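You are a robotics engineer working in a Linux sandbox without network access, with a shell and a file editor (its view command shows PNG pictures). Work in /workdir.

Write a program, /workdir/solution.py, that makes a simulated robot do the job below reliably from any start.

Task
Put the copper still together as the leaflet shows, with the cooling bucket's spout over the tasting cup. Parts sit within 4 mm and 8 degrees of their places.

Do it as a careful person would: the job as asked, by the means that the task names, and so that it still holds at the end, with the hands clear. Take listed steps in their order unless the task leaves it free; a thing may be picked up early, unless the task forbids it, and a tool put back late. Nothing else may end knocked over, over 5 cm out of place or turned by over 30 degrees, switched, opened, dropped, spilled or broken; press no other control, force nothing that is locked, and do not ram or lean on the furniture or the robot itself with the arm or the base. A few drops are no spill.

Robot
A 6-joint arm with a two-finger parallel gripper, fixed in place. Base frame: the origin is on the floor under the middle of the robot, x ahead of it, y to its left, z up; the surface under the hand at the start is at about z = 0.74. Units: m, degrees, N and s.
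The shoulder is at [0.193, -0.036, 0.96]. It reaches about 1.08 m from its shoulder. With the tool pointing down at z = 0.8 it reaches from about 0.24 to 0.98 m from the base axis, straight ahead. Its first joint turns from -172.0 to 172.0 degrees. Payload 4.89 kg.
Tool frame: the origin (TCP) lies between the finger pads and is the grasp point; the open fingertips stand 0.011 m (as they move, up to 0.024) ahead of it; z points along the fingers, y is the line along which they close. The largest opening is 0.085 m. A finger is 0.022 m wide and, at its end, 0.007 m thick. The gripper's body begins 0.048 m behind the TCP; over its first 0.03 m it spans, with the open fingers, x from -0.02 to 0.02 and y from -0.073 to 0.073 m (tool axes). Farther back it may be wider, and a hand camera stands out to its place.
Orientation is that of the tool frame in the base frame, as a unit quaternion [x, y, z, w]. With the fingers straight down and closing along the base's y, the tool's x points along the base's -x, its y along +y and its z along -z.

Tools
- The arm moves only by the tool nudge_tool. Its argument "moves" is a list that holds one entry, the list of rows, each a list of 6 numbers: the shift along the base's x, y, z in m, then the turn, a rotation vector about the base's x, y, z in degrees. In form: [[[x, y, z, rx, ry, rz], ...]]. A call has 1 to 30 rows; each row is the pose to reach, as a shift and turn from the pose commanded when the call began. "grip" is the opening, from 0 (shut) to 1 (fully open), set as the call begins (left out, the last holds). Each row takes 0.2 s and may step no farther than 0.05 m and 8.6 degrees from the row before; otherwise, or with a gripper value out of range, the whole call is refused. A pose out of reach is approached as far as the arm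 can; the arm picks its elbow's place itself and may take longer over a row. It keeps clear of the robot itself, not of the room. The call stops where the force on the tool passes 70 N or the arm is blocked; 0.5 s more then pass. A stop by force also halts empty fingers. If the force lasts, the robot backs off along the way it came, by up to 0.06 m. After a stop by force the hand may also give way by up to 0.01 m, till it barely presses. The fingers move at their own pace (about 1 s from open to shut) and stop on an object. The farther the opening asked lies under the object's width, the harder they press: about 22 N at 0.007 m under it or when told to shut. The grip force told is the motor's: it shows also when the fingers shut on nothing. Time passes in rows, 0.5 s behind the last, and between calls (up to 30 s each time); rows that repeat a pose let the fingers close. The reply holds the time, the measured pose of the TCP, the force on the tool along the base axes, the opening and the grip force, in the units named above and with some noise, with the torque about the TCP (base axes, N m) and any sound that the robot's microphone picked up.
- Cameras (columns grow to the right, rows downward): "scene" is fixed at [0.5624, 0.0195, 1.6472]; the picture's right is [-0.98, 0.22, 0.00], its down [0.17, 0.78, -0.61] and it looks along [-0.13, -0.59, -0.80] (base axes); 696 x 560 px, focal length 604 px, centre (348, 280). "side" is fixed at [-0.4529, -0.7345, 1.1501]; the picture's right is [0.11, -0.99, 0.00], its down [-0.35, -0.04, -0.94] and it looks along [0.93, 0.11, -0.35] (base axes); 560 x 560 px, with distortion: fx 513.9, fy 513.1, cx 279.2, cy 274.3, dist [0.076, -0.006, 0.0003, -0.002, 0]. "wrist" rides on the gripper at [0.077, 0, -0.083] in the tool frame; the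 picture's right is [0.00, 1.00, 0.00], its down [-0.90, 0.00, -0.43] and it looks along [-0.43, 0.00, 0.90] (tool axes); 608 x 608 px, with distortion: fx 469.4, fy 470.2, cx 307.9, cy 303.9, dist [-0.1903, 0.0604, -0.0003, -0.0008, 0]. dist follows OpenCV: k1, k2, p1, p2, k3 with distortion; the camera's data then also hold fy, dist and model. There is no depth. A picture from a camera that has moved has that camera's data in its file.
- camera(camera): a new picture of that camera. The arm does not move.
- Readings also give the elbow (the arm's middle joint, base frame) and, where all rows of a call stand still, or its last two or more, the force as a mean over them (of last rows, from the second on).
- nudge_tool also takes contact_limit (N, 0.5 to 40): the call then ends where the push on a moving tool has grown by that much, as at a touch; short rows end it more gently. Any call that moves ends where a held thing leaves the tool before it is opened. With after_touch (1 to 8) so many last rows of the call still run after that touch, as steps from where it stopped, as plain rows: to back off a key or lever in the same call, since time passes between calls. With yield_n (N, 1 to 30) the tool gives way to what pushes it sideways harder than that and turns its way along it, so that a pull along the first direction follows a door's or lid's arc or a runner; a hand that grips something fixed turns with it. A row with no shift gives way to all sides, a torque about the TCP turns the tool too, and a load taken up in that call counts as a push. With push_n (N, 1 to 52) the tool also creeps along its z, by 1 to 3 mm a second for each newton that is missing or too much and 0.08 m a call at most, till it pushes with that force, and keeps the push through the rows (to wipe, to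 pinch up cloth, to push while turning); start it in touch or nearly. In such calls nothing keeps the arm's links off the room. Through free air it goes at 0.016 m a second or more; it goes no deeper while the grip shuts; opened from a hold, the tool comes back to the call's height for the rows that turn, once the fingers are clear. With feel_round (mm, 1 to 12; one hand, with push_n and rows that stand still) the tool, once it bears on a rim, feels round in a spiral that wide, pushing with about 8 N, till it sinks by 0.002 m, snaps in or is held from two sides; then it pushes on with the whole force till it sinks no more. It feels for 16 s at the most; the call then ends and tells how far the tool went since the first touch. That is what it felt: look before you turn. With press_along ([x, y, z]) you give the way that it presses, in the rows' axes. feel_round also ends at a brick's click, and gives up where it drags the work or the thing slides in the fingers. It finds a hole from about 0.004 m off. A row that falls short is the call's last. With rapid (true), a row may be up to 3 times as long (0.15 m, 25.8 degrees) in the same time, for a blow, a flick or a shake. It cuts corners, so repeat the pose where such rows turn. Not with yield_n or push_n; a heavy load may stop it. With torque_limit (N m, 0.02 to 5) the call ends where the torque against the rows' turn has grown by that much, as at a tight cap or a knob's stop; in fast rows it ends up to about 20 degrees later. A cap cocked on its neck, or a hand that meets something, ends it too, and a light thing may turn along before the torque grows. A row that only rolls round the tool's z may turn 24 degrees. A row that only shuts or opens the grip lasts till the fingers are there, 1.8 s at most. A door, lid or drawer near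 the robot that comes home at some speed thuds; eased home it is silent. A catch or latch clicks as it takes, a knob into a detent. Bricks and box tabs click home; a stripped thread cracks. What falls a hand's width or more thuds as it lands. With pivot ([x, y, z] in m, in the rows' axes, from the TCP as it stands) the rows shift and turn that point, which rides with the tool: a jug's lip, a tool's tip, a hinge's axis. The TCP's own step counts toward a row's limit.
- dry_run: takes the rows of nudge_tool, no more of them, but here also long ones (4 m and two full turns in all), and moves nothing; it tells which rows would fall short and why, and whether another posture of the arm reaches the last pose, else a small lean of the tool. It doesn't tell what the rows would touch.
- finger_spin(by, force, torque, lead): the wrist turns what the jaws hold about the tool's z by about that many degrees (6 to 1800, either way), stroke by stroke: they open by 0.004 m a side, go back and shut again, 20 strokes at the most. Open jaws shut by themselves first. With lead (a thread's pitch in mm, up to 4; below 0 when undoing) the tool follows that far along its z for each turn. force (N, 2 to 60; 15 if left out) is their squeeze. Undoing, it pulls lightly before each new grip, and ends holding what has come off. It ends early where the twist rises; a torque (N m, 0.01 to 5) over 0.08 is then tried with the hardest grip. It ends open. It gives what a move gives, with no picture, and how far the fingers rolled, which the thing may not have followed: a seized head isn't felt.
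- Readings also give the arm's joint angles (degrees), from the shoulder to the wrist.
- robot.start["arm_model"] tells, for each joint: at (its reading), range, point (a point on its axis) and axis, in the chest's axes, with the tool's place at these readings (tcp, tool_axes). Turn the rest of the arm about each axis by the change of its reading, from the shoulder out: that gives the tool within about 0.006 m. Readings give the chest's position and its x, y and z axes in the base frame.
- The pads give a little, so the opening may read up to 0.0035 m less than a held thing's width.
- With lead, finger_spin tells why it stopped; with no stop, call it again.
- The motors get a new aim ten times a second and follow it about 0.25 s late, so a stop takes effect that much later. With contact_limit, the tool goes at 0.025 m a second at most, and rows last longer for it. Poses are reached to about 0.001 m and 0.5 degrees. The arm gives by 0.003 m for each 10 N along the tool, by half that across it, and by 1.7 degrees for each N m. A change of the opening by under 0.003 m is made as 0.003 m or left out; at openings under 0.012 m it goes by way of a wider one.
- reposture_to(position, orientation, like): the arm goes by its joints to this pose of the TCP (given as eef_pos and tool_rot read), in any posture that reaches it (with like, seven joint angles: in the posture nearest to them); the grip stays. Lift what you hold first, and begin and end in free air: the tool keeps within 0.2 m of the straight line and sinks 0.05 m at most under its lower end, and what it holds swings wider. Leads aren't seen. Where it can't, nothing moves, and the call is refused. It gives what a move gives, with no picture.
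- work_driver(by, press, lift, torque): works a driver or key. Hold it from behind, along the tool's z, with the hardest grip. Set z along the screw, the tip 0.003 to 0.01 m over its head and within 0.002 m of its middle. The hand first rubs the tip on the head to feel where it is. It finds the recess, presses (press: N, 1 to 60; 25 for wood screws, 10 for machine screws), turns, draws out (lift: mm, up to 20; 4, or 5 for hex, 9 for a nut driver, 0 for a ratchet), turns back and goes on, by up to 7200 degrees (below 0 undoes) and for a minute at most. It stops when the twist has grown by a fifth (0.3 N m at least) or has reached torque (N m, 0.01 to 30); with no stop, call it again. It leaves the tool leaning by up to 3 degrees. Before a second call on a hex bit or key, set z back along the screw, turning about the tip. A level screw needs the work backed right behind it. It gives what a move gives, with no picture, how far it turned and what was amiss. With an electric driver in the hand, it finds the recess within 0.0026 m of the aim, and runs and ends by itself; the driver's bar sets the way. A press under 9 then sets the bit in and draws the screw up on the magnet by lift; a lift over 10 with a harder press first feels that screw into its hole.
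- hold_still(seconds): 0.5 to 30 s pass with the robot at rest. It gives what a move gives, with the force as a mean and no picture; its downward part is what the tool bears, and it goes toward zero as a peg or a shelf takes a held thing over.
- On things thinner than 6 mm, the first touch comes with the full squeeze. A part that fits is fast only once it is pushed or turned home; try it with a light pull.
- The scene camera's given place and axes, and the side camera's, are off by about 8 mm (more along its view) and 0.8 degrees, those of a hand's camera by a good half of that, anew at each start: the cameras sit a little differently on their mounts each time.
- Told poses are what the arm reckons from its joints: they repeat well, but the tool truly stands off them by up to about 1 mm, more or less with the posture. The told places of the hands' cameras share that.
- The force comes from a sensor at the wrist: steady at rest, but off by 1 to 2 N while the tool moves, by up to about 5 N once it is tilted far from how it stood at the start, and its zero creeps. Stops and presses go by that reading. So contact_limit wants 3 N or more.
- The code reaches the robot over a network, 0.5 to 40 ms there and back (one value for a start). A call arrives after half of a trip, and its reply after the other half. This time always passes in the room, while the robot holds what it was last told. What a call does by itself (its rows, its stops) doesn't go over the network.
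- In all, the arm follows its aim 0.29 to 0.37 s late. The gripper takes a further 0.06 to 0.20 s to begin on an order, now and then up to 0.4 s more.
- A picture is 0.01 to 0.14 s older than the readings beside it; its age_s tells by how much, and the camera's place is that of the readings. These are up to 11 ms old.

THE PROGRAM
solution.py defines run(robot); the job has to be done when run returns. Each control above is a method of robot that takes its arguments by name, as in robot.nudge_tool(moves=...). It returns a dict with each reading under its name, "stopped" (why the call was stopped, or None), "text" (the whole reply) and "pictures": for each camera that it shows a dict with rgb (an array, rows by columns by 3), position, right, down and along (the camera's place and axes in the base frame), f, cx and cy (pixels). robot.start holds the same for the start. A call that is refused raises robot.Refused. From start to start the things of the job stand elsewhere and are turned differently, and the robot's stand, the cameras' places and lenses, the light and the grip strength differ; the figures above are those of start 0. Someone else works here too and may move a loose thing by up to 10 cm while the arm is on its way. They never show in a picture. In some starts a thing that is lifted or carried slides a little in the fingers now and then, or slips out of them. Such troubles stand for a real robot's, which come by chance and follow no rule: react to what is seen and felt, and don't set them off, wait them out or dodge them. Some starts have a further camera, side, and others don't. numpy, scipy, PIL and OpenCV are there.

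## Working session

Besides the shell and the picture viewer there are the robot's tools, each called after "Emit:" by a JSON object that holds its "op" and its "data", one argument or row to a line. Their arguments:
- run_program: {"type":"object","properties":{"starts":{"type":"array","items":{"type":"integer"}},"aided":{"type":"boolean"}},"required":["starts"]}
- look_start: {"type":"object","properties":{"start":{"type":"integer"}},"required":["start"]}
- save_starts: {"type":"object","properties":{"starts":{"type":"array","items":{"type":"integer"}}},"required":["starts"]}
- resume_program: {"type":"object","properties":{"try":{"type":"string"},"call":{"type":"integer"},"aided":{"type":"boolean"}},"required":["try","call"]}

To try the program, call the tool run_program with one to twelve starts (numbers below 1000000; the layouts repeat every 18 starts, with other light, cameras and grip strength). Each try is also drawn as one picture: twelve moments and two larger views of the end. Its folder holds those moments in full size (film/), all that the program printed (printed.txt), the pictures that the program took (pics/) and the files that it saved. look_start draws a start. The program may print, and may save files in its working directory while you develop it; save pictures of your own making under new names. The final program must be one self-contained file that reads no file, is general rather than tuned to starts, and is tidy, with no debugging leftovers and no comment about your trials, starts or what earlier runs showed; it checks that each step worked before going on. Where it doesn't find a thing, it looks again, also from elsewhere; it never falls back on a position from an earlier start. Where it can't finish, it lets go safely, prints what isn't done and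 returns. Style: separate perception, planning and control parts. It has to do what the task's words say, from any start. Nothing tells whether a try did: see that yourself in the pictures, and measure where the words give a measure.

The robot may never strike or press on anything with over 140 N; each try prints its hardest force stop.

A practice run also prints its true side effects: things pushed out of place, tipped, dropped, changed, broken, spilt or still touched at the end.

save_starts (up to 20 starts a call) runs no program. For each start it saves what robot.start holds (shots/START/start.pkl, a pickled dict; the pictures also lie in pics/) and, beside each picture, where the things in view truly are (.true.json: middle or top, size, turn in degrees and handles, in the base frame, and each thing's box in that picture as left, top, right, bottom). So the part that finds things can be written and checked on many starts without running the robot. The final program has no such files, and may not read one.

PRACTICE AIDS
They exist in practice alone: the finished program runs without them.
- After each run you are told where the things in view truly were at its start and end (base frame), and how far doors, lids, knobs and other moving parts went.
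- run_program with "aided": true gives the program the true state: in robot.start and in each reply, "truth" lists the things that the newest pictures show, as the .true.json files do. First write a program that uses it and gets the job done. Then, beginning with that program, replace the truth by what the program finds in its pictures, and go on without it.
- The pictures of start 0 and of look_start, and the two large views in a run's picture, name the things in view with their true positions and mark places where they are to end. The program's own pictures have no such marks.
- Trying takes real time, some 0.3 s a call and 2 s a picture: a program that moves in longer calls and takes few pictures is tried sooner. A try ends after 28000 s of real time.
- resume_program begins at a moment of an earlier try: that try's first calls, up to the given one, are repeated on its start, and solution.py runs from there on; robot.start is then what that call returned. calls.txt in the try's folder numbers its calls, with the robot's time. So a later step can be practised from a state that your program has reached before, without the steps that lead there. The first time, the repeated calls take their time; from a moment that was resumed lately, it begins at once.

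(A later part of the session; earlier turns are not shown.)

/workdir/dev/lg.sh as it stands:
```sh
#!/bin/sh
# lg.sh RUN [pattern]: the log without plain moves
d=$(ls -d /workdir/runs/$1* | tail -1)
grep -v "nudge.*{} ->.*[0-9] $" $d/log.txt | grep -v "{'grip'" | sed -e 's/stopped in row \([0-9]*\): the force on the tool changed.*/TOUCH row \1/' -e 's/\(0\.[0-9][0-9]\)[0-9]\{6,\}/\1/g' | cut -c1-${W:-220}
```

```bash
cd /workdir && cat dev/show.py; sed -n 1,247p src/d_view.py
```

```text
exec(open('/workdir/dev/lib.py').read())
r=Run(sys.argv[1]);I=list(map(int,sys.argv[2:]));n=min(3,len(I)) if len(I)!=4 else 2
grid([r.show(i,608 if len(I)<5 else 500,last=True) for i in I],n,'/workdir/dev/o.png')
# ======================================================================================
# Perception
# ======================================================================================

# How the materials look beside the table's wood: logarithms of red over green, blue over green and
# green. Each row is one mode with its share, mean, spreads and correlations.
PALETTE = (
    (WOOD, 1.0, (0.00, 0.00, -0.05), (0.025, 0.035, 0.25), (-0.4, -0.2, -0.1)),
    (COPPER, 0.1, (0.81, -0.03, -2.35), (0.178, 0.189, 0.30), (-0.2, -0.1, -0.7)),
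    (COPPER, 0.5, (0.49, -0.40, -1.16), (0.083, 0.138, 0.21), (-0.7, -0.4, 0.2)),
    (COPPER, 0.4, (0.31, -0.16, -0.61), (0.122, 0.109, 0.42), (-0.8, -0.6, 0.7)),
    (BRASS, 0.3, (0.12, -0.47, -0.84), (0.067, 0.191, 0.29), (-0.3, 0.1, 0.1)),
    (BRASS, 0.7, (0.03, -0.38, -0.11), (0.036, 0.125, 0.32), (-0.5, -0.3, -0.1)),
    (IRON, 0.6, (0.00, 0.03, -1.18), (0.060, 0.097, 0.32), (-0.8, -0.4, 0.3)),
    (IRON, 0.4, (-0.15, 0.23, -0.93), (0.029, 0.031, 0.27), (-0.3, -0.2, 0.2)),
    (SLATE, 1.0, (-0.24, 0.28, -0.39), (0.026, 0.028, 0.20), (-0.3, 0.1, 0.0)),
    (WHITE, 0.2, (-0.08, 0.14, -0.35), (0.078, 0.117, 0.21), (-0.9, 0.0, 0.0)),
    (WHITE, 0.8, (-0.17, 0.21, 0.05), (0.027, 0.033, 0.39), (-0.3, 0.0, 0.3)),
    (BLUE, 1.0, (-0.20, 0.41, -0.46), (0.053, 0.077, 0.18), (-0.7, 0.2, -0.2)),
    (WALNUT, 0.2, (0.21, -0.02, -1.39), (0.097, 0.087, 0.35), (-0.5, -0.8, 0.4)),
    (WALNUT, 0.8, (0.05, 0.17, -0.74), (0.048, 0.036, 0.20), (-0.5, -0.4, 0.2)))
TONE_LOW, TONE_STEP, TONE_BINS = np.array([-0.6, -1.1, -3.0]), np.array([0.02, 0.02, 0.1]), 90


@lru_cache(maxsize=None)
def palette_table():
    """For each tone, how well each material explains it beside the best one, from 0 to 255."""
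    tones = TONE_LOW + TONE_STEP * (np.indices([TONE_BINS] * 3).reshape(3, -1).T + 0.5)
    odds = np.zeros((len(tones), len(MATERIALS)), np.float32)
    for material, share, mean, spreads, (ab, ac, bc) in PALETTE:
        cover = np.outer(spreads, spreads) * [[1, ab, ac], [ab, 1, bc], [ac, bc, 1]]
        square = np.sum((tones - mean) @ np.linalg.inv(cover) * (tones - mean), axis=1)
        odds[:, material] += share * np.exp(-square / 2) / np.sqrt(np.linalg.det(cover))
    return (255 * np.sqrt(odds / np.maximum(odds.max(axis=1, keepdims=True), 0.05))).astype(np.uint8)


class Camera:
    """What is learnt about the hand camera: its mount in the tool frame and its colour cast."""

    TINTS = (np.arange(0.0, 0.4, 0.01), np.arange(-0.5, -0.1, 0.01))

    def __init__(self):
        self.mount = TOLD_MOUNT.copy()
        self.counts = 0

    def learn(self, tones):
        self.counts = self.counts + np.histogram2d(*tones[::4, ::4, :2].reshape(-1, 2).T,
                                                   self.TINTS)[0]

    def wood(self):
        """The commonest warm tint so far, which is that of the table."""
        peak = np.unravel_index(ndimage.gaussian_filter(self.counts, 1).argmax(), self.counts.shape)
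        return np.array([edges[index] + 0.005 for edges, index in zip(self.TINTS, peak)])


class View:
    """One picture of the hand camera, with the tool's pose and the bodies that ride with it."""

    def __init__(self, picture, camera, gap):
        told = pose(picture["position"])
        axes = np.array([picture["right"], picture["down"], picture["along"]], float).T
        told[:3, :3] = Rotation.from_matrix(axes).as_matrix()
        self.camera, self.tool = camera, told @ inverse(TOLD_MOUNT)
        self.hand = [(hand_shape(round(gap / MM)), self.tool)]
        self.focal = np.array([picture["f"], picture.get("fy", picture["f"])], float)
        self.centre = np.array([picture["cx"], picture["cy"]], float)
        self.lens = np.array(picture.get("dist", np.zeros(5)), float)
        self.rgb = np.ascontiguousarray(picture["rgb"])
        self.size = np.array(self.rgb.shape[1::-1])
        camera.learn(self.tones())

    @property
    def pose(self):
        return self.tool @ self.camera.mount

    @property
    def eye(self):
        return self.pose[:3, 3]

    def tones(self):
        red, green, blue = cv2.split(
            np.log(cv2.GaussianBlur(self.rgb.astype(np.float32), (0, 0), 0.8) + 8))
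        return np.dstack([red - green, blue - green, green])

    @cached_property
    def materials(self):
        """For each pixel, how well each material explains its colour, from 0 to 255."""
        tones, tint = self.tones(), self.camera.wood()
        wood = np.abs(tones[..., :2] - tint).max(axis=2) < 0.03
        light = np.median(tones[wood, 2]) if wood.mean() > 0.03 else np.median(tones[..., 2])
        bins = np.clip((tones - [*tint, light] - TONE_LOW) / TONE_STEP, 0, TONE_BINS - 1).astype(int)
        return palette_table()[bins @ [TONE_BINS ** 2, TONE_BINS, 1]]

    @cached_property
    def smooth(self):
        """The picture with its dark tones lifted and its grain evened out."""
        return cv2.GaussianBlur(np.sqrt(self.rgb.astype(np.float32) + 20) * 16, (0, 0), 0.7)

    def project(self, points):
        local = apply(inverse(self.pose), points)
        depth = np.maximum(local[..., 2], 1e-6)
        x, y = local[..., 0] / depth, local[..., 1] / depth
        k1, k2, p1, p2, k3 = self.lens
        square = np.minimum(x * x + y * y, 2.0)
        gain = 1 + square * (k1 + square * (k2 + square * k3))
        bent = np.stack([x * gain + 2 * p1 * x * y + p2 * (square + 2 * x * x),
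                         y * gain + 2 * p2 * x * y + p1 * (square + 2 * y * y)], axis=-1)
        return bent * self.focal + self.centre

    def rays(self, pixels):
        matrix = np.array([[self.focal[0], 0, self.centre[0]], [0, self.focal[1], self.centre[1]],
                           [0, 0, 1]])
        flat = cv2.undistortPoints(np.array(pixels, float).reshape(-1, 1, 2), matrix, self.lens)
        return unit(np.c_[flat[:, 0], np.ones(len(flat))]) @ self.pose[:3, :3].T

    def inside(self, pixels, margin=3):
        return np.all((pixels > margin) & (pixels < self.size - 1 - margin), axis=-1)

    def cast(self, bodies, rays):
        return cast(bodies, self.eye, rays)

    def sees(self, points, bodies=()):
        """Which points lie in the picture, hidden neither by the bodies nor by the hand."""
        seen = self.inside(self.project(points))
        offsets = points[seen] - self.eye
        depth, _ = self.cast([*bodies, *self.hand], unit(offsets))
        seen[seen] = depth > np.linalg.norm(offsets, axis=1) - 0.3 * MM
        return seen


def sample(image, pixels):
    """Bilinear samples of an image at a two-dimensional array of pixels."""
    return cv2.remap(image, pixels.astype(np.float32), None, cv2.INTER_LINEAR,
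                     borderMode=cv2.BORDER_REPLICATE)


class Contour:
    """The edges of a posed shape that one view should show, and the search for them."""

    STEP = 0.5
    FAINT = 3.0

    def __init__(self, view, shape, place, others=()):
        points, tangents, normals = shape.outline(apply(inverse(place), view.eye))
        seen = view.sees(apply(place, points + 0.15 * MM * normals), [(shape, place), *others])
        self.view, self.share = view, float(seen.mean())
        self.points, self.tangents = points[seen], tangents[seen]

    def __len__(self):
        return len(self.points)

    def lines(self, place):
        """Each edge point in space and in the picture, with the picture's normal to the edge."""
        points = apply(place, self.points)
        pixels = self.view.project(points)
        along = unit(self.view.project(points + 1e-4 * self.tangents @ place[:3, :3].T) - pixels)
        return points, pixels, np.c_[-along[:, 1], along[:, 0]]

    def strengths(self, pixels, normals, reach):
        """How clear an edge of the right direction is at offsets along the normals."""
        offsets = np.arange(-reach - 2 * self.STEP, reach + 2.5 * self.STEP, self.STEP)
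        line = pixels[:, None] + offsets[:, None] * normals[:, None]
        along = np.c_[normals[:, 1], -normals[:, 0]][:, None]
        left, middle, right = (sample(self.view.smooth, line + k * along) for k in (-1, 0, 1))
        mean = (left + middle + right) / 3
        across = np.linalg.norm(mean[:, 2:] - mean[:, :-2], axis=2) / (2 * self.STEP)
        sideways = np.linalg.norm(right - left, axis=2)[:, 1:-1] / 2
        return offsets[1:-1], across * across ** 2 / (across ** 2 + 4 * sideways ** 2 + 1e-6)

    def match(self, place, spread):
        """The nearest clear edge in the picture for each point: its offset and its weight."""
        points, pixels, normals = self.lines(place)
        offsets, strength = self.strengths(pixels, normals, np.ceil(2.5 * spread))
        before, here, after = strength[:, :-2], strength[:, 1:-1], strength[:, 2:]
        peak = (here > before) & (here >= after)
        bend = np.minimum(before + after - 2 * here, -1e-6)
        where = offsets[1:-1] + self.STEP * np.clip((before - after) / (2 * bend), -1, 1)
        clear = here ** 2 / (here ** 2 + (2 * self.FAINT) ** 2)
        weight = peak * clear * np.exp(-0.5 * (where / spread) ** 2)
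        total = weight.sum(axis=1)
        offset = np.sum(weight * where, axis=1) / (total + 1e-9)
        slopes = np.stack([np.sum((self.view.project(points + 1e-5 * axis) - pixels) * normals,
                                  axis=1) / 1e-5 for axis in np.eye(3)], axis=1)
        return points, slopes, offset, total / (total + 0.3)


def twist_rows(points, slopes, pivot):
    return np.hstack([slopes, np.cross(points - pivot, slopes)])


SLIDE = np.array([0.02, 0.02, 0, 0, 0, 0])
SLIDE_AND_TURN = np.array([0.02, 0.02, 0, 0, 0, 0.3])
ANY_WAY = np.array([0.02, 0.02, 0.02, 0.3, 0.3, 0.3])


def fit(shape, place, views, freedom, others=(), spreads=(4, 2.5, 1.5, 1.0, 0.7), axes=np.eye(3)):
    """Move a shape till its edges lie on those in the pictures.

    The freedom gives the likely size of the shift along and the turn about each of the axes.
    """
    basis = np.kron(np.eye(2), axes) * freedom
    for spread in spreads:
        contours = [c for c in (Contour(v, shape, place, others) for v in views) if len(c) > 5]
        for _ in range(4 if contours else 0):
            pivot = apply(place, shape.middle)
            normal, right = 30 * np.eye(6), np.zeros(6)
            for contour in contours:
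                points, slopes, offset, weight = contour.match(place, spread)
                rows = twist_rows(points, slopes, pivot) @ basis
                normal += (rows.T * weight) @ rows
                right += (rows.T * weight) @ offset
            place = twisted(place, 1.4 * basis @ np.linalg.solve(normal, right), pivot)
    return place


def calibrate(camera, bodies, views, spreads=(8, 5, 3, 2, 1.5, 1.0, 1.0)):
    """Find the hand camera's true mount from views of things that stand on the table.

    Moves the mount and returns the things' poses.
    """
    places = [place for _, place in bodies]
    free = np.diag(SLIDE_AND_TURN)[:, [0, 1, 5]]
    count = 6 + 3 * len(bodies)
    for spread in spreads:
        contours = [(index, Contour(view, shape, places[index]))
                    for index, (shape, _) in enumerate(bodies) for view in views]
        for _ in range(4):
            normal, right = 30 * np.eye(count), np.zeros(count)
            for index, contour in contours:
                if len(contour) < 20:
                    continue
                view = contour.view
                points, slopes, offset, weight = contour.match(places[index], spread)
                rows = np.zeros((len(points), count))
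                rows[:, :6] = -twist_rows(points, slopes, view.eye) @ np.kron(
                    np.eye(2), view.tool[:3, :3]) * ANY_WAY
                rows[:, 6 + 3 * index:9 + 3 * index] = twist_rows(
                    points, slopes, places[index][:3, 3]) @ free
                normal += (rows.T * weight) @ rows
                right += (rows.T * weight) @ offset
            step = 1.4 * np.linalg.solve(normal, right)
            camera.mount = twisted(camera.mount, step[:6] * ANY_WAY, camera.mount[:3, 3])
            places = [twisted(place, free @ step[6 + 3 * index:9 + 3 * index], place[:3, 3])
                      for index, place in enumerate(places)]
    return places
```

```bash
cd /workdir && python3 dev/show.py 019_start15 74 75 76 77 >/dev/null; sed -n 1,226p src/c_kit.py
```

```text
# ======================================================================================
# The kit, the things around it and the hand
# ======================================================================================

TABLE = 0.74
TOLD_MOUNT = pose((0.0769, 0, -0.0834), pitch=-25.47) @ pose(yaw=90)

FIRE, TRAY, SAUCER = np.array([-65, 12, 0]), np.array([80, 12, 0]), np.array([80, -46, 0])
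LEG_ANGLES, LEG_CIRCLE, PIPE_SPAN = (90, 210, 330), 50.5, 145


def collar(outer, inner, foot, top, chamfer=0.0):
    mouth = [(inner + chamfer, top), (inner, top - chamfer)] if chamfer else [(inner, top)]
    return [(outer, foot), (outer, top), *mouth, (inner, foot), (outer, foot)]


def base_shape():
    shape = Shape().box(SLATE, (-133.5, -78.7, 0), (133.5, 79.3, 20))
    shape.lathe(BRASS, collar(25.4, 22.5, 20, 26.1, 2.0), FIRE)
    shape.lathe(BRASS, collar(20.0, 17.3, 20, 26.1, 2.0), SAUCER)
    for angle in LEG_ANGLES:
        shape.lathe(BRASS, collar(8.2, 5.1, 20, 29, 2.6), FIRE + LEG_CIRCLE * direction(angle))
        foot = TRAY + 27 * direction(angle)
        shape.tube(IRON, [foot + 20 * UP, foot + 90 * UP], 3.35)
    tray = [(0, 90), (33.45, 90), (33.45, 100), (32.8, 100), (30.2, 97.2), (30.2, 93), (0, 93)]
    return shape.lathe(IRON, tray, TRAY).done()


def burner_shape():
    return Shape().lathe(BRASS, [(0, 0), (19.8, 0), (21, 1.3), (21, 28), (9.1, 28), (7.5, 26.4),
                                 (7.5, 14), (0, 14)]).done()


def cup_shape():
    return Shape().lathe(WHITE, [(0, 0), (14.8, 0), (15.8, 1), (18.2, 38.2, BLUE), (19.2, 39),
                                 (19.1, 39.8), (18.2, 40.4), (17.3, 39.8), (17, 38.8, WHITE),
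                                 (14, 3), (0, 3)]).done()


def wick_shape():
    return Shape().lathe(BRASS, [(0, 0), (5, 0), (6.1, 1.2), (6.1, 10.3), (11, 10.3), (11, 20.2),
                                 (3.2, 22.6, WHITE), (3.2, 28), (2.2, 29), (0, 29)]).done()


def trivet_shape():
    shape = Shape().lathe(IRON, collar(46.8, 44, 54, 70))
    for angle in LEG_ANGLES:
        shape.lathe(IRON, [(0, 0), (2.3, 0), (3.85, 3), (3.85, 65), (0, 65)],
                    LEG_CIRCLE * direction(angle))
    return shape.done()


def boiler_shape():
    return Shape().lathe(COPPER, [
        (0, 0), (41.2, 0), (42.6, 1.5), (42.6, 8), (52.3, 8), (55.3, 20), (57.2, 31),
        (57.2, 38.3, BRASS), (57.2, 39.7, COPPER), (55.2, 47), (50, 58), (42.6, 67.6), (35, 74.6),
        (24.3, 80.5), (24.3, 100.3), (22.6, 100.3), (21.8, 97), (21.8, 60), (0, 60)]).done()


def dome_shape():
    return Shape().lathe(COPPER, [
        (0, 0), (18.6, 0), (19.9, 1.5), (19.9, 14), (25.1, 14), (25.1, 17), (23.3, 17),
        (25.7, 21.7), (28.6, 31.7), (27.2, 40.7), (22.3, 48.7), (15.2, 55), (10.2, 62.2, BRASS),
        (10.2, 76), (9.6, 76), (7.1, 73.4), (7.1, 62, COPPER), (0, 62)]).done()


def bucket_shape():
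    shape = Shape().lathe(COPPER, [
        (0, 0), (27.2, 0), (28.55, 1.4), (28.55, 28.8, BRASS), (28.55, 30.2, COPPER),
        (28.55, 64.9, BRASS), (28.55, 66.3, COPPER), (28.55, 85), (26.6, 85), (26.2, 82),
        (26.2, 3), (0, 3)])
    spout = [(0, -28, 17.2), (0, -54.5, 15.7), (0, -57.5, 12.7), (0, -57.5, 6)]
    return shape.tube(BRASS, spout, 2.85).done()


def coil_shape():
    shape = Shape().lathe(COPPER, [(0, 0), (20, 0), (20, 64), (0, 64)], rims=False)
    shape.lathe(BRASS, [(20.8, 67.5), (24.9, 67.5), (24.9, 74), (28.4, 74), (28.4, 77.2),
                        (20.8, 77.2), (20.8, 67.5)])
    shape.lathe(BRASS, [(0, 77), (10.25, 77), (10.25, 105.2), (9.7, 105.2), (7.1, 102.6), (7.1, 91),
                        (0, 91)])
    shape.box(BRASS, (-20.7, -2.8, 74), (20.7, 2.8, 77.2))
    return shape.box(BRASS, (-2.8, -20.7, 74), (2.8, 20.7, 77.2)).done()


def pipe_shape():
    shape = Shape().lathe(BRASS, [(0, 35), (5.7, 35), (5.7, 51), (8.65, 51), (8.65, 77.4),
                                  (5.8, 77.4), (3.7, 75.3), (3.7, 59), (0, 59)])
    path = [(8, 0, 63.2), (51, 0, 74.4), (58, 0, 74.4), (130, 0, 62), (137.5, 0, 58.4),
            (142.5, 0, 53), (PIPE_SPAN, 0, 45), (PIPE_SPAN, 0, 0)]
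    return shape.tube(COPPER, path, 5.7).done()


def thermometer_shape():
    return Shape().lathe(WHITE, [(0, 0), (1.5, 0), (2.9, 3), (2.9, 18), (15.9, 18), (15.9, 29),
                                 (14.9, 30.3), (0, 30.3)]).done()


def stand_shape():
    shape = Shape().box(WALNUT, (-19.4, -26.9, 0), (254.6, 26.9, 11.8))
    for x, outer, inner, top in ((0, 11.75, 7, 59), (PIPE_SPAN, 11.75, 7, 24), (190, 8.7, 4, 30),
                                 (235, 12.4, 8, 23)):
        shape.lathe(WALNUT, collar(outer, inner, 11.8, top), (x, 0, 0))
    return shape.done()


def leaflet_shape():
    shape = Shape().box(WHITE, (-210, -1, 1), (210, 1, 306), lean=30)
    return shape.box(WHITE, (-210, 2, 0), (210, 191, 2)).done()


@dataclass(frozen=True)
class Handle:
    """A stretch of a part that the pads can pinch (mm), the directions to pinch it along and a cost."""

    start: tuple
    end: tuple
    width: float
    closings: tuple
    cost: float = 0.0


def rod(start, end, width, cost=0.0, period=360):
    """A round handle."""
    along = unit(np.subtract(end, start))
    closings = [Rotation.from_rotvec(angle * along, degrees=True).apply(perpendiculars(along)[0])
                for angle in range(0, period, 15)]
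    return Handle(start, end, width, tuple(map(tuple, closings)), cost)


def waist(foot, top, width, cost=0.0, period=15):
    """A round handle on a part's own axis."""
    return rod((0, 0, foot), (0, 0, top), width, cost, period)


def trivet_handles():
    for angle in (0, 30, 60):
        out = direction(angle)
        yield Handle(tuple(45.4 * out + 54 * UP), tuple(45.4 * out + 70 * UP), 4,
                     (tuple(out), tuple(-out)))
    yield rod((0, LEG_CIRCLE, 20), (0, LEG_CIRCLE, 46), 7.7, 4)


def pipe_handles():
    yield rod((60, 0, 74.1), (84, 0, 69.9), 11.4)
    yield rod((24, 0, 67.4), (48, 0, 73.6), 11.4, 3)
    yield rod((100, 0, 67.2), (124, 0, 63), 11.4, 3)
    yield rod((PIPE_SPAN, 0, 20), (PIPE_SPAN, 0, 44), 11.4, 4)


@dataclass(eq=False)
class Part:
    """A thing on the table.

    It is the same after a turn by its period (0 if it is round). A part of the still has its seat
    (mm) on a host, goes into it by the depth, and is held by one of its handles.
    """

    name: str
    shape: Shape
    period: int = 360
    host: "Part" = None
    seat: tuple = (0, 0, 0)
    depth: float = 0.0
    handles: tuple = ()


BASE = Part("still base", base_shape())
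STAND = Part("pipe stand", stand_shape())
LEAFLET = Part("leaflet", leaflet_shape())
BURNER = Part("spirit burner", burner_shape(), 0, BASE, FIRE + 20 * UP, 6, (waist(2, 28, 42),))
CUP = Part("tasting cup", cup_shape(), 0, BASE, SAUCER + 20 * UP, 6,
           (waist(24, 40, 38), waist(4, 24, 34, 2)))
WICK = Part("wick holder", wick_shape(), 0, BURNER, 17.7 * UP, 10, (waist(10.3, 20.2, 22),))
TRIVET = Part("trivet", trivet_shape(), 120, BASE, FIRE + 20 * UP, 9, tuple(trivet_handles()))
BOILER = Part("boiler", boiler_shape(), 0, TRIVET, 62 * UP, 8, (waist(81, 100, 48.6),))
DOME = Part("dome", dome_shape(), 0, BOILER, 86.2 * UP, 14,
            (waist(62.5, 76, 20.4), waist(27, 37, 57, 3)))
BUCKET = Part("cooling bucket", bucket_shape(), 360, BASE, TRAY + 93 * UP, 7,
              (waist(55, 85, 57.1, 0, 360), waist(20, 55, 57.1, 2, 360)))
COIL = Part("coil", coil_shape(), 90, BUCKET, 11 * UP, 74,
            (waist(79, 105, 20.5, 0, 90), waist(30, 60, 40, 4, 90)))
PIPE = Part("swan neck", pipe_shape(), 360, DOME, 26.8 * UP, 15, tuple(pipe_handles()))
THERMOMETER = Part("thermometer", thermometer_shape(), 0, PIPE, 59 * UP, 18,
                   (waist(18, 30, 31.8), waist(3, 17, 5.8, 3)))

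STEPS = (BURNER, CUP, WICK, TRIVET, BOILER, DOME, BUCKET, COIL, PIPE, THERMOMETER)
LARGEST_FIRST = (BOILER, BUCKET, PIPE, TRIVET, COIL, DOME, BURNER, CUP, THERMOMETER, WICK)
COVERS = {BURNER: (WICK, BOILER), CUP: (BUCKET,), WICK: (BOILER,), TRIVET: (BOILER,),
          BOILER: (DOME,), DOME: (PIPE,), BUCKET: (COIL,), COIL: (PIPE,), PIPE: (THERMOMETER,)}


def fingertip(gap):
    """How far the fingertips stand ahead of the TCP at an opening."""
    link = 57.15 * MM
    return 24 * MM - link + np.sqrt(link ** 2 - (gap / 2 - 5.5 * MM) ** 2)


@lru_cache(maxsize=None)
def hand_boxes(gap_mm):
    """The hand as boxes in the tool frame (mm): rows of low and high corners, the pads first."""
    half, tip = gap_mm / 2, fingertip(gap_mm * MM) / MM
    boxes = []
    for width, inner, outer, back, front in (
            (11, half, half + 7.5, tip - 38, tip),
            (8, half + 6, half + 14, tip - 40, tip - 8),
            (14, half + 2, half + 26, tip - 62, tip - 32),
            (19.5, half / 2 + 4, half + 22, -70, tip - 38),
            (14, 20, max(half + 32, 66), -100, tip - 52)):
        boxes += [(-width, inner, back, width, outer, front),
                  (-width, -outer, back, width, -inner, front)]
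    boxes += [(-20, -40, -80, 20, 40, -48), (-38, -43, -150, 38, 43, -78),
              (64, -16, -116, 104, 16, -75), (30, -8, -135, 80, 8, -95),
              (-64, -22, -115, -36, 22, -58)]
    return np.array(boxes, float)


@lru_cache(maxsize=None)
def hand_shape(gap_mm):
    """The hand, a little oversized, as far as it can hide things from its own camera."""
    shape = Shape()
    for box in hand_boxes(gap_mm)[:11]:
        shape.box(IRON, box[:3] - 1.2, box[3:] + 1.2)
    return shape.done()
```

View /workdir/dev/o.png

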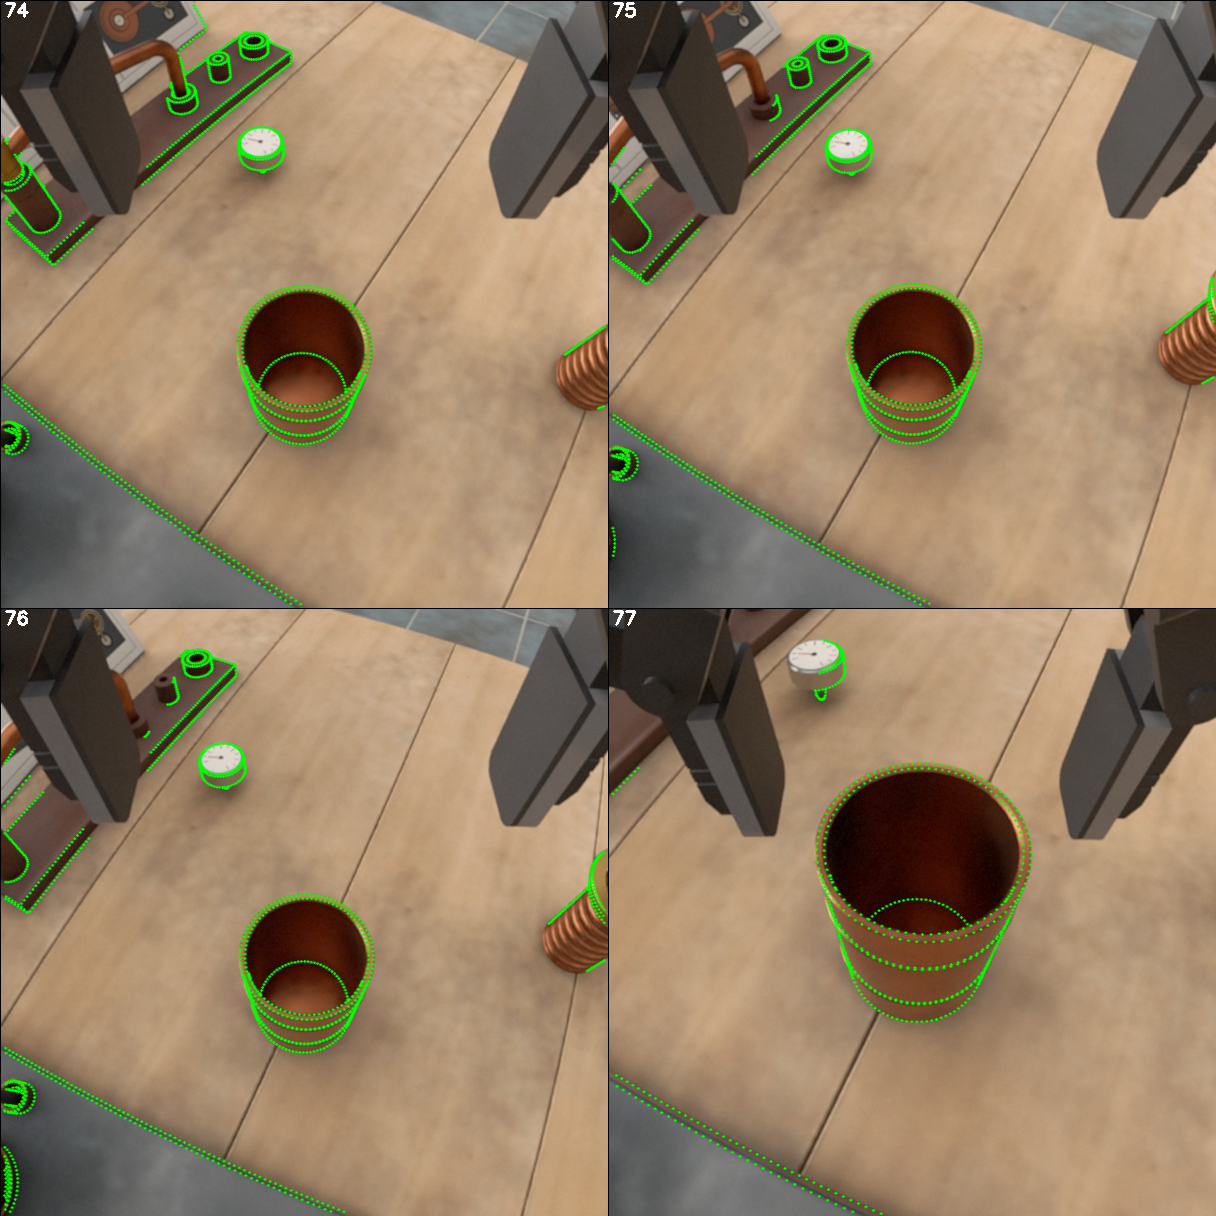

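```bash
cd /workdir && cat src/b_shape.py; sed -n 1,80p dev/lib.py
```

```text
WOOD, COPPER, BRASS, IRON, SLATE, WHITE, BLUE, WALNUT = MATERIALS = range(8)


class Shape:
    """A rigid body made of cone-shaped bands and boxes.

    It tells which of its edges face an eye, where rays hit it and how far points are from it.
    """

    SPACING = 2.0 * MM

    def __init__(self):
        self._bands, self._boxes, self._edges, self._flanks, self._skin = [], [], [], [], []

    def lathe(self, material, profile, at=(0, 0, 0), axis=UP, rims=True):
        """Add a body of revolution.

        The profile lists (radius, height) with the solid on its left; a third entry changes the
        material from that point on.
        """
        origin, axis = np.array(at, float) * MM, unit(axis)
        first, second = perpendiculars(axis)
        points = np.array([point[:2] for point in profile], float) * MM
        steps = np.diff(points, axis=0)
        normals = unit(np.c_[steps[:, 1], -steps[:, 0]])
        materials = []
        for point in profile[:-1]:
            material = point[2] if len(point) > 2 else material
            materials.append(material)

        def spokes(radius, spacing):
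            count = max(12, int(2 * np.pi * radius / spacing))
            angles = np.arange(count)[:, None] * 2 * np.pi / count
            return np.cos(angles) * first + np.sin(angles) * second

        for start, step, normal, stuff in zip(points, steps, normals, materials):
            self._bands.append([*origin, *axis, *start, *step, *normal, stuff])
            count = max(1, round(np.linalg.norm(step) / self.SPACING))
            for index, share in enumerate((np.arange(count) + 0.5) / count):
                radius, height = start + share * step
                if abs(normal[0]) > 0.05:
                    self._flanks.append([*(origin + height * axis), *axis, radius, *normal])
                if index % 2 == 0:
                    for out in spokes(radius, 2 * self.SPACING):
                        self._skin.append([*(origin + height * axis + radius * out),
                                           *(normal[0] * out + normal[1] * axis), stuff])
        closed = np.allclose(points[0], points[-1])
        for index in range(0 if closed else 1, len(steps) if rims else 0):
            (radius, height), before, after = points[index], normals[index - 1], normals[index]
            sharp = before @ after < 0.8 or materials[index - 1] != materials[index]
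            for out in spokes(radius, self.SPACING):
                self._edges.append([*(origin + height * axis + radius * out), *np.cross(axis, out),
                                    *(before[0] * out + before[1] * axis),
                                    *(after[0] * out + after[1] * axis), sharp])
        return self

    def tube(self, material, path, radius):
        for start, end in zip(np.array(path, float)[:-1], np.array(path, float)[1:]):
            length = np.linalg.norm(end - start)
            self.lathe(material, [(0, 0), (radius, 0), (radius, length), (0, length)],
                       start, end - start, rims=False)
        return self

    def box(self, material, low, high, lean=0.0):
        """Add a box, leaning back about the x axis by the given angle."""
        low, high = np.array(low, float) * MM, np.array(high, float) * MM
        axes = pose(roll=-lean)[:3, :3].T
        middle, half = (low + high) / 2 @ axes, (high - low) / 2
        self._boxes.append([*middle, *half, *axes.ravel(), material])

        def spread(k, spacing):
            count = int(np.clip(2 * half[k] / spacing, 1, 90))
            return ((np.arange(count) + 0.5) / count * 2 - 1) * half[k]

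        for i, j, k in ((0, 1, 2), (1, 2, 0), (2, 0, 1)):
            for a in (-1, 1):
                face = middle + a * half[i] * axes[i]
                for b in (-1, 1):
                    for along in spread(k, 1.5 * self.SPACING):
                        self._edges.append([*(face + b * half[j] * axes[j] + along * axes[k]),
                                            *axes[k], *(a * axes[i]), *(b * axes[j]), True])
                for u in spread(j, 4 * self.SPACING):
                    for v in spread(k, 4 * self.SPACING):
                        self._skin.append([*(face + u * axes[j] + v * axes[k]), *(a * axes[i]),
                                           material])
        return self

    def done(self):
        self.bands = np.array(self._bands, float).reshape(-1, 13)
        self.boxes = np.array(self._boxes, float).reshape(-1, 16)
        self.edges = np.array(self._edges, float).reshape(-1, 13)
        self.flanks = np.array(self._flanks, float).reshape(-1, 9)
        self.skin = np.array(self._skin, float).reshape(-1, 7)
        self.cloud = np.vstack([self.skin[:, :3], self.edges[:, :3]])
        self.middle = (self.cloud.min(axis=0) + self.cloud.max(axis=0)) / 2
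        self.reach = np.linalg.norm(self.cloud - self.middle, axis=1).max() + 2 * MM
        return self

    def outline(self, eye):
        """Points, tangents and outward normals of the creases and contours that face the eye."""
        edges, flanks = self.edges, self.flanks
        to_eye = unit(eye - edges[:, :3])
        before = np.sum(to_eye * edges[:, 6:9], axis=1)
        after = np.sum(to_eye * edges[:, 9:12], axis=1)
        crease = (edges[:, 12] > 0) & (before > 0) & (after > 0)
        edges = edges[crease | (before * after < 0)]
        points, tangents = [edges[:, :3]], [edges[:, 3:6]]
        normals = [unit(edges[:, 6:9] + edges[:, 9:12])]

        centre, axis = flanks[:, :3], flanks[:, 3:6]
        radius, outward, upward = flanks[:, 6:7], flanks[:, 7:8], flanks[:, 8:9]
        height = np.sum((eye - centre) * axis, axis=1, keepdims=True)
        level = eye - centre - height * axis
        cosine = (radius - upward * height / outward) / (
            np.linalg.norm(level, axis=1, keepdims=True) + 1e-9)
        real = np.abs(cosine[:, 0]) < 1
        sine = np.sqrt(np.maximum(1 - cosine ** 2, 0))
        for side in (-1, 1):
            out = cosine * unit(level) + side * sine * np.cross(axis, unit(level))
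            points.append((centre + radius * out)[real])
            tangents.append((outward * axis - upward * out)[real])
            normals.append((outward * out + upward * axis)[real])
        return np.vstack(points), np.vstack(tangents), np.vstack(normals)

    def cast(self, eye, rays):
        """For unit rays from the eye: the distance to the first hit and the material there."""
        depth, stuff = np.full(len(rays), np.inf), np.full(len(rays), -1)
        to_middle = self.middle - eye
        near = np.flatnonzero(to_middle @ to_middle - (rays @ to_middle) ** 2 < self.reach ** 2)
        if not len(near):
            return depth, stuff
        hits = np.hstack([self._hit_bands(eye, rays[near]), self._hit_boxes(eye, rays[near])])
        depth[near] = hits.min(axis=1)
        stuff[near] = np.r_[self.bands[:, -1], self.boxes[:, -1]][hits.argmin(axis=1)]
        stuff[np.isinf(depth)] = -1
        return depth, stuff

    def _hit_bands(self, eye, rays):
        offset, axis = eye - self.bands[:, :3], self.bands[:, 3:6]
        radius, height, d_radius, d_height, outward, upward = self.bands[:, 6:12].T
        eye_height, climb = np.sum(offset * axis, axis=1), rays @ axis.T
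        a, b = 1 - climb ** 2, rays @ offset.T - eye_height * climb
        c = np.sum(offset ** 2, axis=1) - eye_height ** 2
        k = outward * radius + upward * (height - eye_height)
        qa = outward ** 2 * a - (upward * climb) ** 2
        qb = outward ** 2 * b + upward * climb * k
        root = np.sqrt(np.maximum(qb ** 2 - qa * (outward ** 2 * c - k ** 2), 0))
        best = np.full(a.shape, np.inf)
        for sign in (-1, 1):
            t = (sign * root - qb) / np.where(np.abs(qa) < 1e-12, 1e-12, qa)
            across = np.sqrt(np.maximum((a * t + 2 * b) * t + c, 0)) - radius
            along = eye_height + t * climb - height
            share = (across * d_radius + along * d_height) / (d_radius ** 2 + d_height ** 2)
            hit = ((t > 0) & (t < best) & (share >= 0) & (share <= 1)
                   & (np.abs(outward * across + upward * along) < 1e-6))
            best[hit] = t[hit]
        return best

    def _in_boxes(self, vectors):
        """Vectors, one for each box, in the axes of their boxes."""
        return np.einsum("bij,...bj->...bi", self.boxes[:, 6:15].reshape(-1, 3, 3), vectors)

    def _hit_boxes(self, eye, rays):
        rays = self._in_boxes(np.repeat(rays[:, None], len(self.boxes), axis=1))
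        rays = np.where(np.abs(rays) < 1e-9, 1e-9, rays)
        middle = self._in_boxes(self.boxes[:, :3] - eye) / rays
        half = self.boxes[:, 3:6] / np.abs(rays)
        enter, leave = (middle - half).max(axis=2), (middle + half).min(axis=2)
        return np.where((enter < leave) & (enter > 0), enter, np.inf)

    def distance(self, points):
        """The distance of each point from the surface."""
        offset = points[:, None] - self.bands[:, :3]
        along = np.sum(offset * self.bands[:, 3:6], axis=2)
        across = np.sqrt(np.maximum(np.sum(offset ** 2, axis=2) - along ** 2, 0)) - self.bands[:, 6]
        along = along - self.bands[:, 7]
        d_radius, d_height = self.bands[:, 8], self.bands[:, 9]
        share = (across * d_radius + along * d_height) / (d_radius ** 2 + d_height ** 2)
        share = np.clip(share, 0, 1)
        to_bands = np.hypot(across - share * d_radius, along - share * d_height)
        beyond = np.abs(self._in_boxes(points[:, None] - self.boxes[:, :3])) - self.boxes[:, 3:6]
        to_boxes = np.linalg.norm(np.maximum(beyond, 0), axis=2) + np.minimum(beyond.max(axis=2), 0)
        return np.hstack([to_bands, to_boxes]).min(axis=1)


def cast(bodies, eye, rays):
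    """The first hits of rays on bodies, which are (shape, pose) pairs: distances and materials."""
    depth, stuff = np.full(len(rays), np.inf), np.full(len(rays), -1)
    for shape, place in bodies:
        hit, material = shape.cast(apply(inverse(place), eye), rays @ place[:3, :3])
        stuff = np.where(hit < depth, material, stuff)
        depth = np.minimum(depth, hit)
    return depth, stuff


import os;os.environ['OMP_NUM_THREADS']=os.environ['OPENBLAS_NUM_THREADS']='1'
import glob,pickle,json,sys,time
_src=''.join(open(f).read() for f in sorted(glob.glob('/workdir/src/*.py')))
exec(compile(_src,'/workdir/dev/all_src.py','exec'));open('/workdir/dev/all_src.py','w').write(_src)
def overlay(view,bodies,centre=None,half=None,out=500,draw=True,others=(),flip=True):
    if centre is None:
        px=view.project(apply(bodies[0][1],bodies[0][0].cloud));lo,hi=px.min(0),px.max(0);centre=(lo+hi)/2
        half=half or min(320,(hi-lo).max()/2*1.12+4)
    s=out/(2*half);M=np.array([[s,0,out/2-s*centre[0]],[0,s,out/2-s*centre[1]]])
    if flip: M=np.array([[-s,0,out/2+s*centre[0]],[0,-s,out/2+s*centre[1]]])
    im=cv2.warpAffine((255*(view.rgb[:,:,::-1]/255.)**0.75).astype(np.uint8),M,(out,out),flags=cv2.INTER_CUBIC)
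    for sh,pl in bodies if draw else []:
        c=Contour(view,sh,pl,[b for b in [*bodies,*others] if b[0] is not sh])
        if len(c):
            for p in c.lines(pl)[1]@M[:,:2].T+M[:,2]: cv2.circle(im,tuple((p*16).round().astype(int)),12,(0,255,0),-1,cv2.LINE_AA,4)
    return im
def grid(ims,n,path):
    ims=list(ims)
    while len(ims)%n: ims.append(np.zeros_like(ims[0]))
    cv2.imwrite(path,np.vstack([np.hstack(ims[i:i+n]) for i in range(0,len(ims),n)]))
def ortho(view,place,lo,hi,z=None,scale=4,step=10):
    """plane z (mm) of the part frame, or the xz plane when z is None"""
    a=np.arange(lo[0],hi[0],1/scale);b=np.arange(hi[1],lo[1],-1/scale);A,B=np.meshgrid(a,b)
    P=np.stack([A,B,A*0+z],-1) if z is not None else np.stack([A,A*0,B],-1)
    im=cv2.remap((255*(view.rgb[:,:,::-1]/255.)**0.7).astype(np.uint8),view.project(apply(place,P*MM)).astype(np.float32),None,cv2.INTER_CUBIC);o=im.copy()
    for x in range(int(np.ceil(lo[0]/step))*step,int(hi[0]),step):
        u=int(round((x-lo[0])*scale));cv2.line(o,(u,0),(u,len(b)),(255,255,0),1);cv2.putText(im,str(x),(u+1,10),0,0.35,(255,255,255));cv2.putText(o,str(x),(u+1,10),0,0.35,(255,255,255))
    for y in range(int(np.ceil(lo[1]/step))*step,int(hi[1]),step):
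        v=int(round((hi[1]-y)*scale));cv2.line(o,(0,v),(len(a),v),(255,255,0),1);cv2.putText(im,str(y),(0,v-2),0,0.35,(255,255,255));cv2.putText(o,str(y),(0,v-2),0,0.35,(255,255,255))
    return cv2.addWeighted(im,0.75,o,0.25,0)
def truth_pose(t):
    off={'cooling bucket':(0,0.016,0),'iron trivet':(0,0,0),'swan neck pipe':(0,0,0)}.get(t['name'],(0,0,0))
    return pose((*t['centre'][:2],t['foot_top_z'][0]),t['yaw'])@pose(off)
NAMES={'still base':'base','spirit burner':'burner','wick holder':'wick','tasting cup':'cup','iron trivet':'trivet','copper boiler':'boiler','copper dome':'dome','cooling bucket':'bucket','copper coil':'coil','swan neck pipe':'pipe','thermometer':'thermometer','pipe stand':'stand','leaflet':'leaflet'}
def truth_pose(t):
    n=NAMES[t['name']]
    off={'bucket':(0,0.016,0),'trivet':(0,-0.0034,0),'pipe':(-0.072,0,0),'stand':(-0.1176,0,0),'leaflet':(0,-0.095,0)}.get(n,(0,0,0))
    return pose((*t['centre'][:2],t['foot_top_z'][0]),t['yaw'])@pose(off)
def load(k):
    start,shots=pickle.load(open(f'/workdir/data/s{k}.pkl','rb'))
    T={}
    for t in start['truth']+[t for s in shots for t in s[2]]:
        if t['name'] in NAMES: T[NAMES[t['name']]]=t
    return start,shots,T
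PARTS=dict(base=BASE,stand=STAND,leaflet=LEAFLET,burner=BURNER,cup=CUP,wick=WICK,trivet=TRIVET,boiler=BOILER,dome=DOME,bucket=BUCKET,coil=COIL,pipe=PIPE,thermometer=THERMOMETER)
SHORT={v:k for k,v in PARTS.items()}
BYNAME={p.name:p for p in PARTS.values()}
class Run:
    """Run('runs/008_start0'): .view(i) .state(i) (first state logged after picture i) .world(i)"""
    def __init__(s,d):
        s.d=d if '/' in d else sorted(glob.glob(f'/workdir/runs/{d}*'))[-1]
        s.pics,s.states,s.start=pickle.load(open(s.d+'/dbg.pkl','rb'));s.cam=Camera();s.V={}
        s.files=sorted(f for f in glob.glob(s.d+'/pics/*_wrist.png') if not os.path.basename(f).startswith('000'))
        s.files.sort(key=lambda f:int(os.path.basename(f).split('_')[0]))
        for i in range(0,min(16,len(s.pics))): s.view(i)
        if s.states: s.cam.mount=s.states[-1][5]
    def view(s,i):
        if i not in s.V:
            n,p,gap,tr=s.pics[i];p=dict(p);p['rgb']=cv2.imread(s.files[i])[:,:,::-1];s.V[i]=View(p,s.cam,gap)
        return s.V[i]
    def state(s,i,name=None,last=False):
        c=[x for x in s.states if x[1]==i+1 and name in(None,x[2])] or [x for x in s.states if x[1]<=i+1][-1:]
        return c[-1 if last else 0]
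    def world(s,i,**k):
        w=World();w.poses={BYNAME[n]:m for n,m in s.state(i,**k)[3].items()};return w
    def truth(s,i): return {NAMES[t['name']]:t for t in s.pics[i][3] or [] if t['name'] in NAMES}
    def show(s,i,out=608,**k):
        st=s.state(i,**k);v=s.view(i);b=s.world(i,**k).bodies()
        if st[4]: b.append((BYNAME[st[4][0]].shape,v.tool@inverse(st[4][1])))
        im=overlay(v,b,(304,304),304,out);cv2.putText(im,str(i),(4,16),0,0.6,(255,255,255),2);return im
```

```bash
cd /workdir && W=250 dev/lg.sh 019_start20 | awk '/fetch spirit/{c++} c>=1' | head -64
```

```text
[46 t135 c36] fetch spirit burner
[46 t135 c37] choose_hold spirit burner => spirit burner w42 tool (1016.4,-252.3,775.5 y160.7 t160.0) part (1023.5,-254.7,740.0 y-4.3 t0.0)
[46 t135 c37] take spirit burner  
[46 t135 c37] reach_for spirit burner  
[49 t150 c37]    cam 21
[49 t150 c38] follow spirit burner  => True 0.93 spirit b (1025.4,-255.3,740.0 y-4.3 t0.0) err[2.4, 0.7, 0.0] truth(y42.0 t0 z[0.74, 0.768])
[52 t154 c38]    cam 22
[52 t154 c38] follow spirit burner  => True 0.83 spirit b (1025.9,-255.3,740.0 y-4.3 t0.0) err[2.9, 0.7, 0.0] truth(y42.0 t0 z[0.74, 0.768])
[54 t160 c38]     nudge 15 [13.6, -4.5, -37.3, 0.3, -0.1, 0.0] {'contact_limit': 4} -> [1.0191, -0.2524, 0.7756] F [-0.3, 0.2, 0.2] M [-0.01, -0.02, 0.0] g 0.0543 0.1 
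[56 t164 c38]     nudge 12 [0.0, 0.0, 40.0, 0.0, 0.0, 0.0] {'contact_limit': 15} -> [1.0195, -0.2525, 0.8157] F [-0.2, 0.0, -0.9] M [0.02, -0.03, -0.02] g 0.0429 28.7 
[57 t164 c38]    cam 23
[57 t164 c38] in hand 0.90
[57 t164 c38] look  => hold (-4.7,0.2,33.8 y164.9 t159.7) part (1024.2,-253.3,781.5 y-4.5 t0.4) err[0.3, 0.7, 1.5] truth(y42.0 t0 z[0.78, 0.808])
[57 t164 c38] seat 
[60 t170 c38]    cam 24
[60 t170 c38] in hand 0.92
[60 t170 c38] look  => hold (-4.7,0.2,33.8 y164.9 t159.8) part (760.8,-263.2,861.7 y-8.8 t0.5) err[0.7, 0.8, 1.7] truth(y38.0 t1 z[0.859, 0.888])
[62 t172 c38]    cam 25
[62 t172 c38] in hand 0.87
[62 t172 c38] look  => hold (-4.7,0.2,33.9 y164.9 t159.7) part (759.9,-262.7,795.8 y-9.3 t0.2) err[0.9, 1.2, 1.8] truth(y37.0 t0 z[0.794, 0.822])
[62 t172 c38] follow still base  => True 0.89 still ba (710.3,-305.9,740.0 y-129.1 t0.0) err[2.5, -0.1, -0.0] truth(y-129.0 t0 z[0.74, 0.84])
[64 t174 c38]    cam 26
[64 t174 c38] in hand 0.87
[64 t174 c38] look  => hold (-4.6,0.2,33.8 y164.9 t159.7) part (760.1,-263.2,774.0 y-9.3 t0.4) err[1.1, 0.9, 2.0] truth(y37.0 t1 z[0.772, 0.8])
[64 t174 c38] follow still base  => True 0.78 still ba (710.7,-306.1,740.0 y-129.2 t0.0) err[3.0, -0.3, -0.0] truth(y-129.0 t0 z[0.74, 0.84])
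[66 t177 c39]     nudge 6 [0.6, -0.6, -7.1, -0.2, -0.2, -0.2] {'contact_limit': 4} -> [0.7561, -0.2625, 0.7998] F [0.0, -0.1, 0.3] M [0.08, 0.06, 0.02] g 0.0429 29.7 TOUCH row 6
[67 t177 c39]    cam 27
[67 t177 c39] in hand 0.72
[67 t177 c39] look  => hold (-4.6,0.2,33.8 y164.9 t159.8) part (761.2,-263.7,765.9 y-9.3 t0.1) err[1.2, 1.3, 1.9] truth(y37.0 t0 z[0.764, 0.792])
[68 t179 c39] seat raised Mishap('the spirit burner caught on the rim of its seat') 
[68 t179 c39] seat 
[70 t180 c39]    cam 28
[70 t180 c39] in hand 0.88
[70 t180 c39] look  => hold (-4.6,0.2,33.8 y164.9 t159.8) part (761.3,-263.7,796.5 y-9.3 t0.2) err[1.3, 1.3, 1.5] truth(y37.0 t0 z[0.794, 0.823])
[72 t182 c39]    cam 29
[72 t182 c39] in hand 0.87
[72 t182 c39] look  => hold (-4.6,0.2,33.8 y164.9 t159.8) part (761.4,-263.0,796.0 y-9.3 t0.1) err[1.4, 1.0, 2.0] truth(y37.0 t0 z[0.794, 0.822])
[72 t182 c39] follow still base  => True 0.87 still ba (710.8,-306.0,740.0 y-129.1 t0.0) err[3.0, -0.2, -0.0] truth(y-129.0 t0 z[0.74, 0.84])
[74 t184 c39]    cam 30
[74 t184 c39] in hand 0.86
[74 t184 c39] look  => hold (-4.5,0.2,33.8 y164.9 t159.8) part (760.7,-263.3,773.2 y-9.3 t0.4) err[0.7, 0.8, 2.2] truth(y37.0 t1 z[0.771, 0.8])
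[74 t184 c39] follow still base  => True 0.76 still ba (710.7,-306.1,740.0 y-129.2 t0.0) err[2.9, -0.3, -0.0] truth(y-129.0 t0 z[0.74, 0.84])
[76 t187 c39]     nudge 7 [0.7, -0.5, -7.6, -0.2, -0.1, -0.2] {'contact_limit': 4} -> [0.7563, -0.2618, 0.7994] F [-0.9, -0.2, 0.3] M [0.06, 0.01, 0.02] g 0.0429 28.3 TOUCH row 7
[77 t187 c39]    cam 31
[77 t187 c39] in hand 0.73
[77 t187 c39] look  => hold (-4.6,0.2,33.8 y164.8 t159.9) part (761.5,-262.8,765.9 y-9.2 t0.2) err[1.5, 1.2, 1.9] truth(y37.0 t1 z[0.764, 0.792])
[78 t189 c39] seat raised Mishap('the spirit burner caught on the rim of its seat') 
[78 t189 c39] seat 
[80 t190 c39]    cam 32
[80 t190 c40] in hand 0.89
[80 t190 c40] look  => hold (-4.6,0.2,33.8 y164.8 t159.9) part (761.7,-263.8,795.8 y-9.2 t0.3) err[0.6, 1.2, 1.8] truth(y37.0 t1 z[0.794, 0.822])
[82 t192 c40]    cam 33
[82 t192 c40] in hand 0.86
[82 t192 c40] look  => hold (-4.6,0.2,33.9 y164.8 t159.9) part (760.9,-263.1,795.7 y-9.2 t0.2) err[1.0, 0.9, 1.7] truth(y37.0 t0 z[0.794, 0.822])
[82 t192 c40] follow still base  => True 0.87 still ba (710.7,-306.1,740.0 y-129.0 t0.0) err[2.9, -0.3, -0.0] truth(y-129.0 t0 z[0.74, 0.84])
[84 t194 c40]    cam 34
[84 t194 c40] in hand 0.87
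[84 t194 c40] look  => hold (-4.5,0.2,33.8 y164.8 t159.9) part (761.0,-263.1,774.5 y-9.2 t0.2) err[1.0, 0.8, 1.5] truth(y37.0 t1 z[0.772, 0.801])
[84 t194 c40] follow still base  => True 0.79 still ba (710.7,-306.1,740.0 y-129.1 t0.0) err[2.9, -0.3, -0.0] truth(y-129.0 t0 z[0.74, 0.84])
[86 t197 c40]     nudge 6 [0.3, -0.6, -7.4, -0.0, 0.1, -0.1] {'contact_limit': 4} -> [0.7561, -0.2625, 0.7996] F [-0.4, 0.3, 0.6] M [0.08, 0.07, 0.02] g 0.0429 28.5 TOUCH row 6
[87 t197 c40]    cam 35
[87 t197 c40] in hand 0.72
[87 t197 c40] look  => hold (-4.5,0.2,33.8 y164.8 t159.9) part (761.0,-263.8,765.9 y-9.2 t0.4) err[1.1, 1.2, 1.9] truth(y37.0 t0 z[0.764, 0.792])
[88 t199 c40] seat raised Mishap('the spirit burner caught on the rim of its seat') 
```

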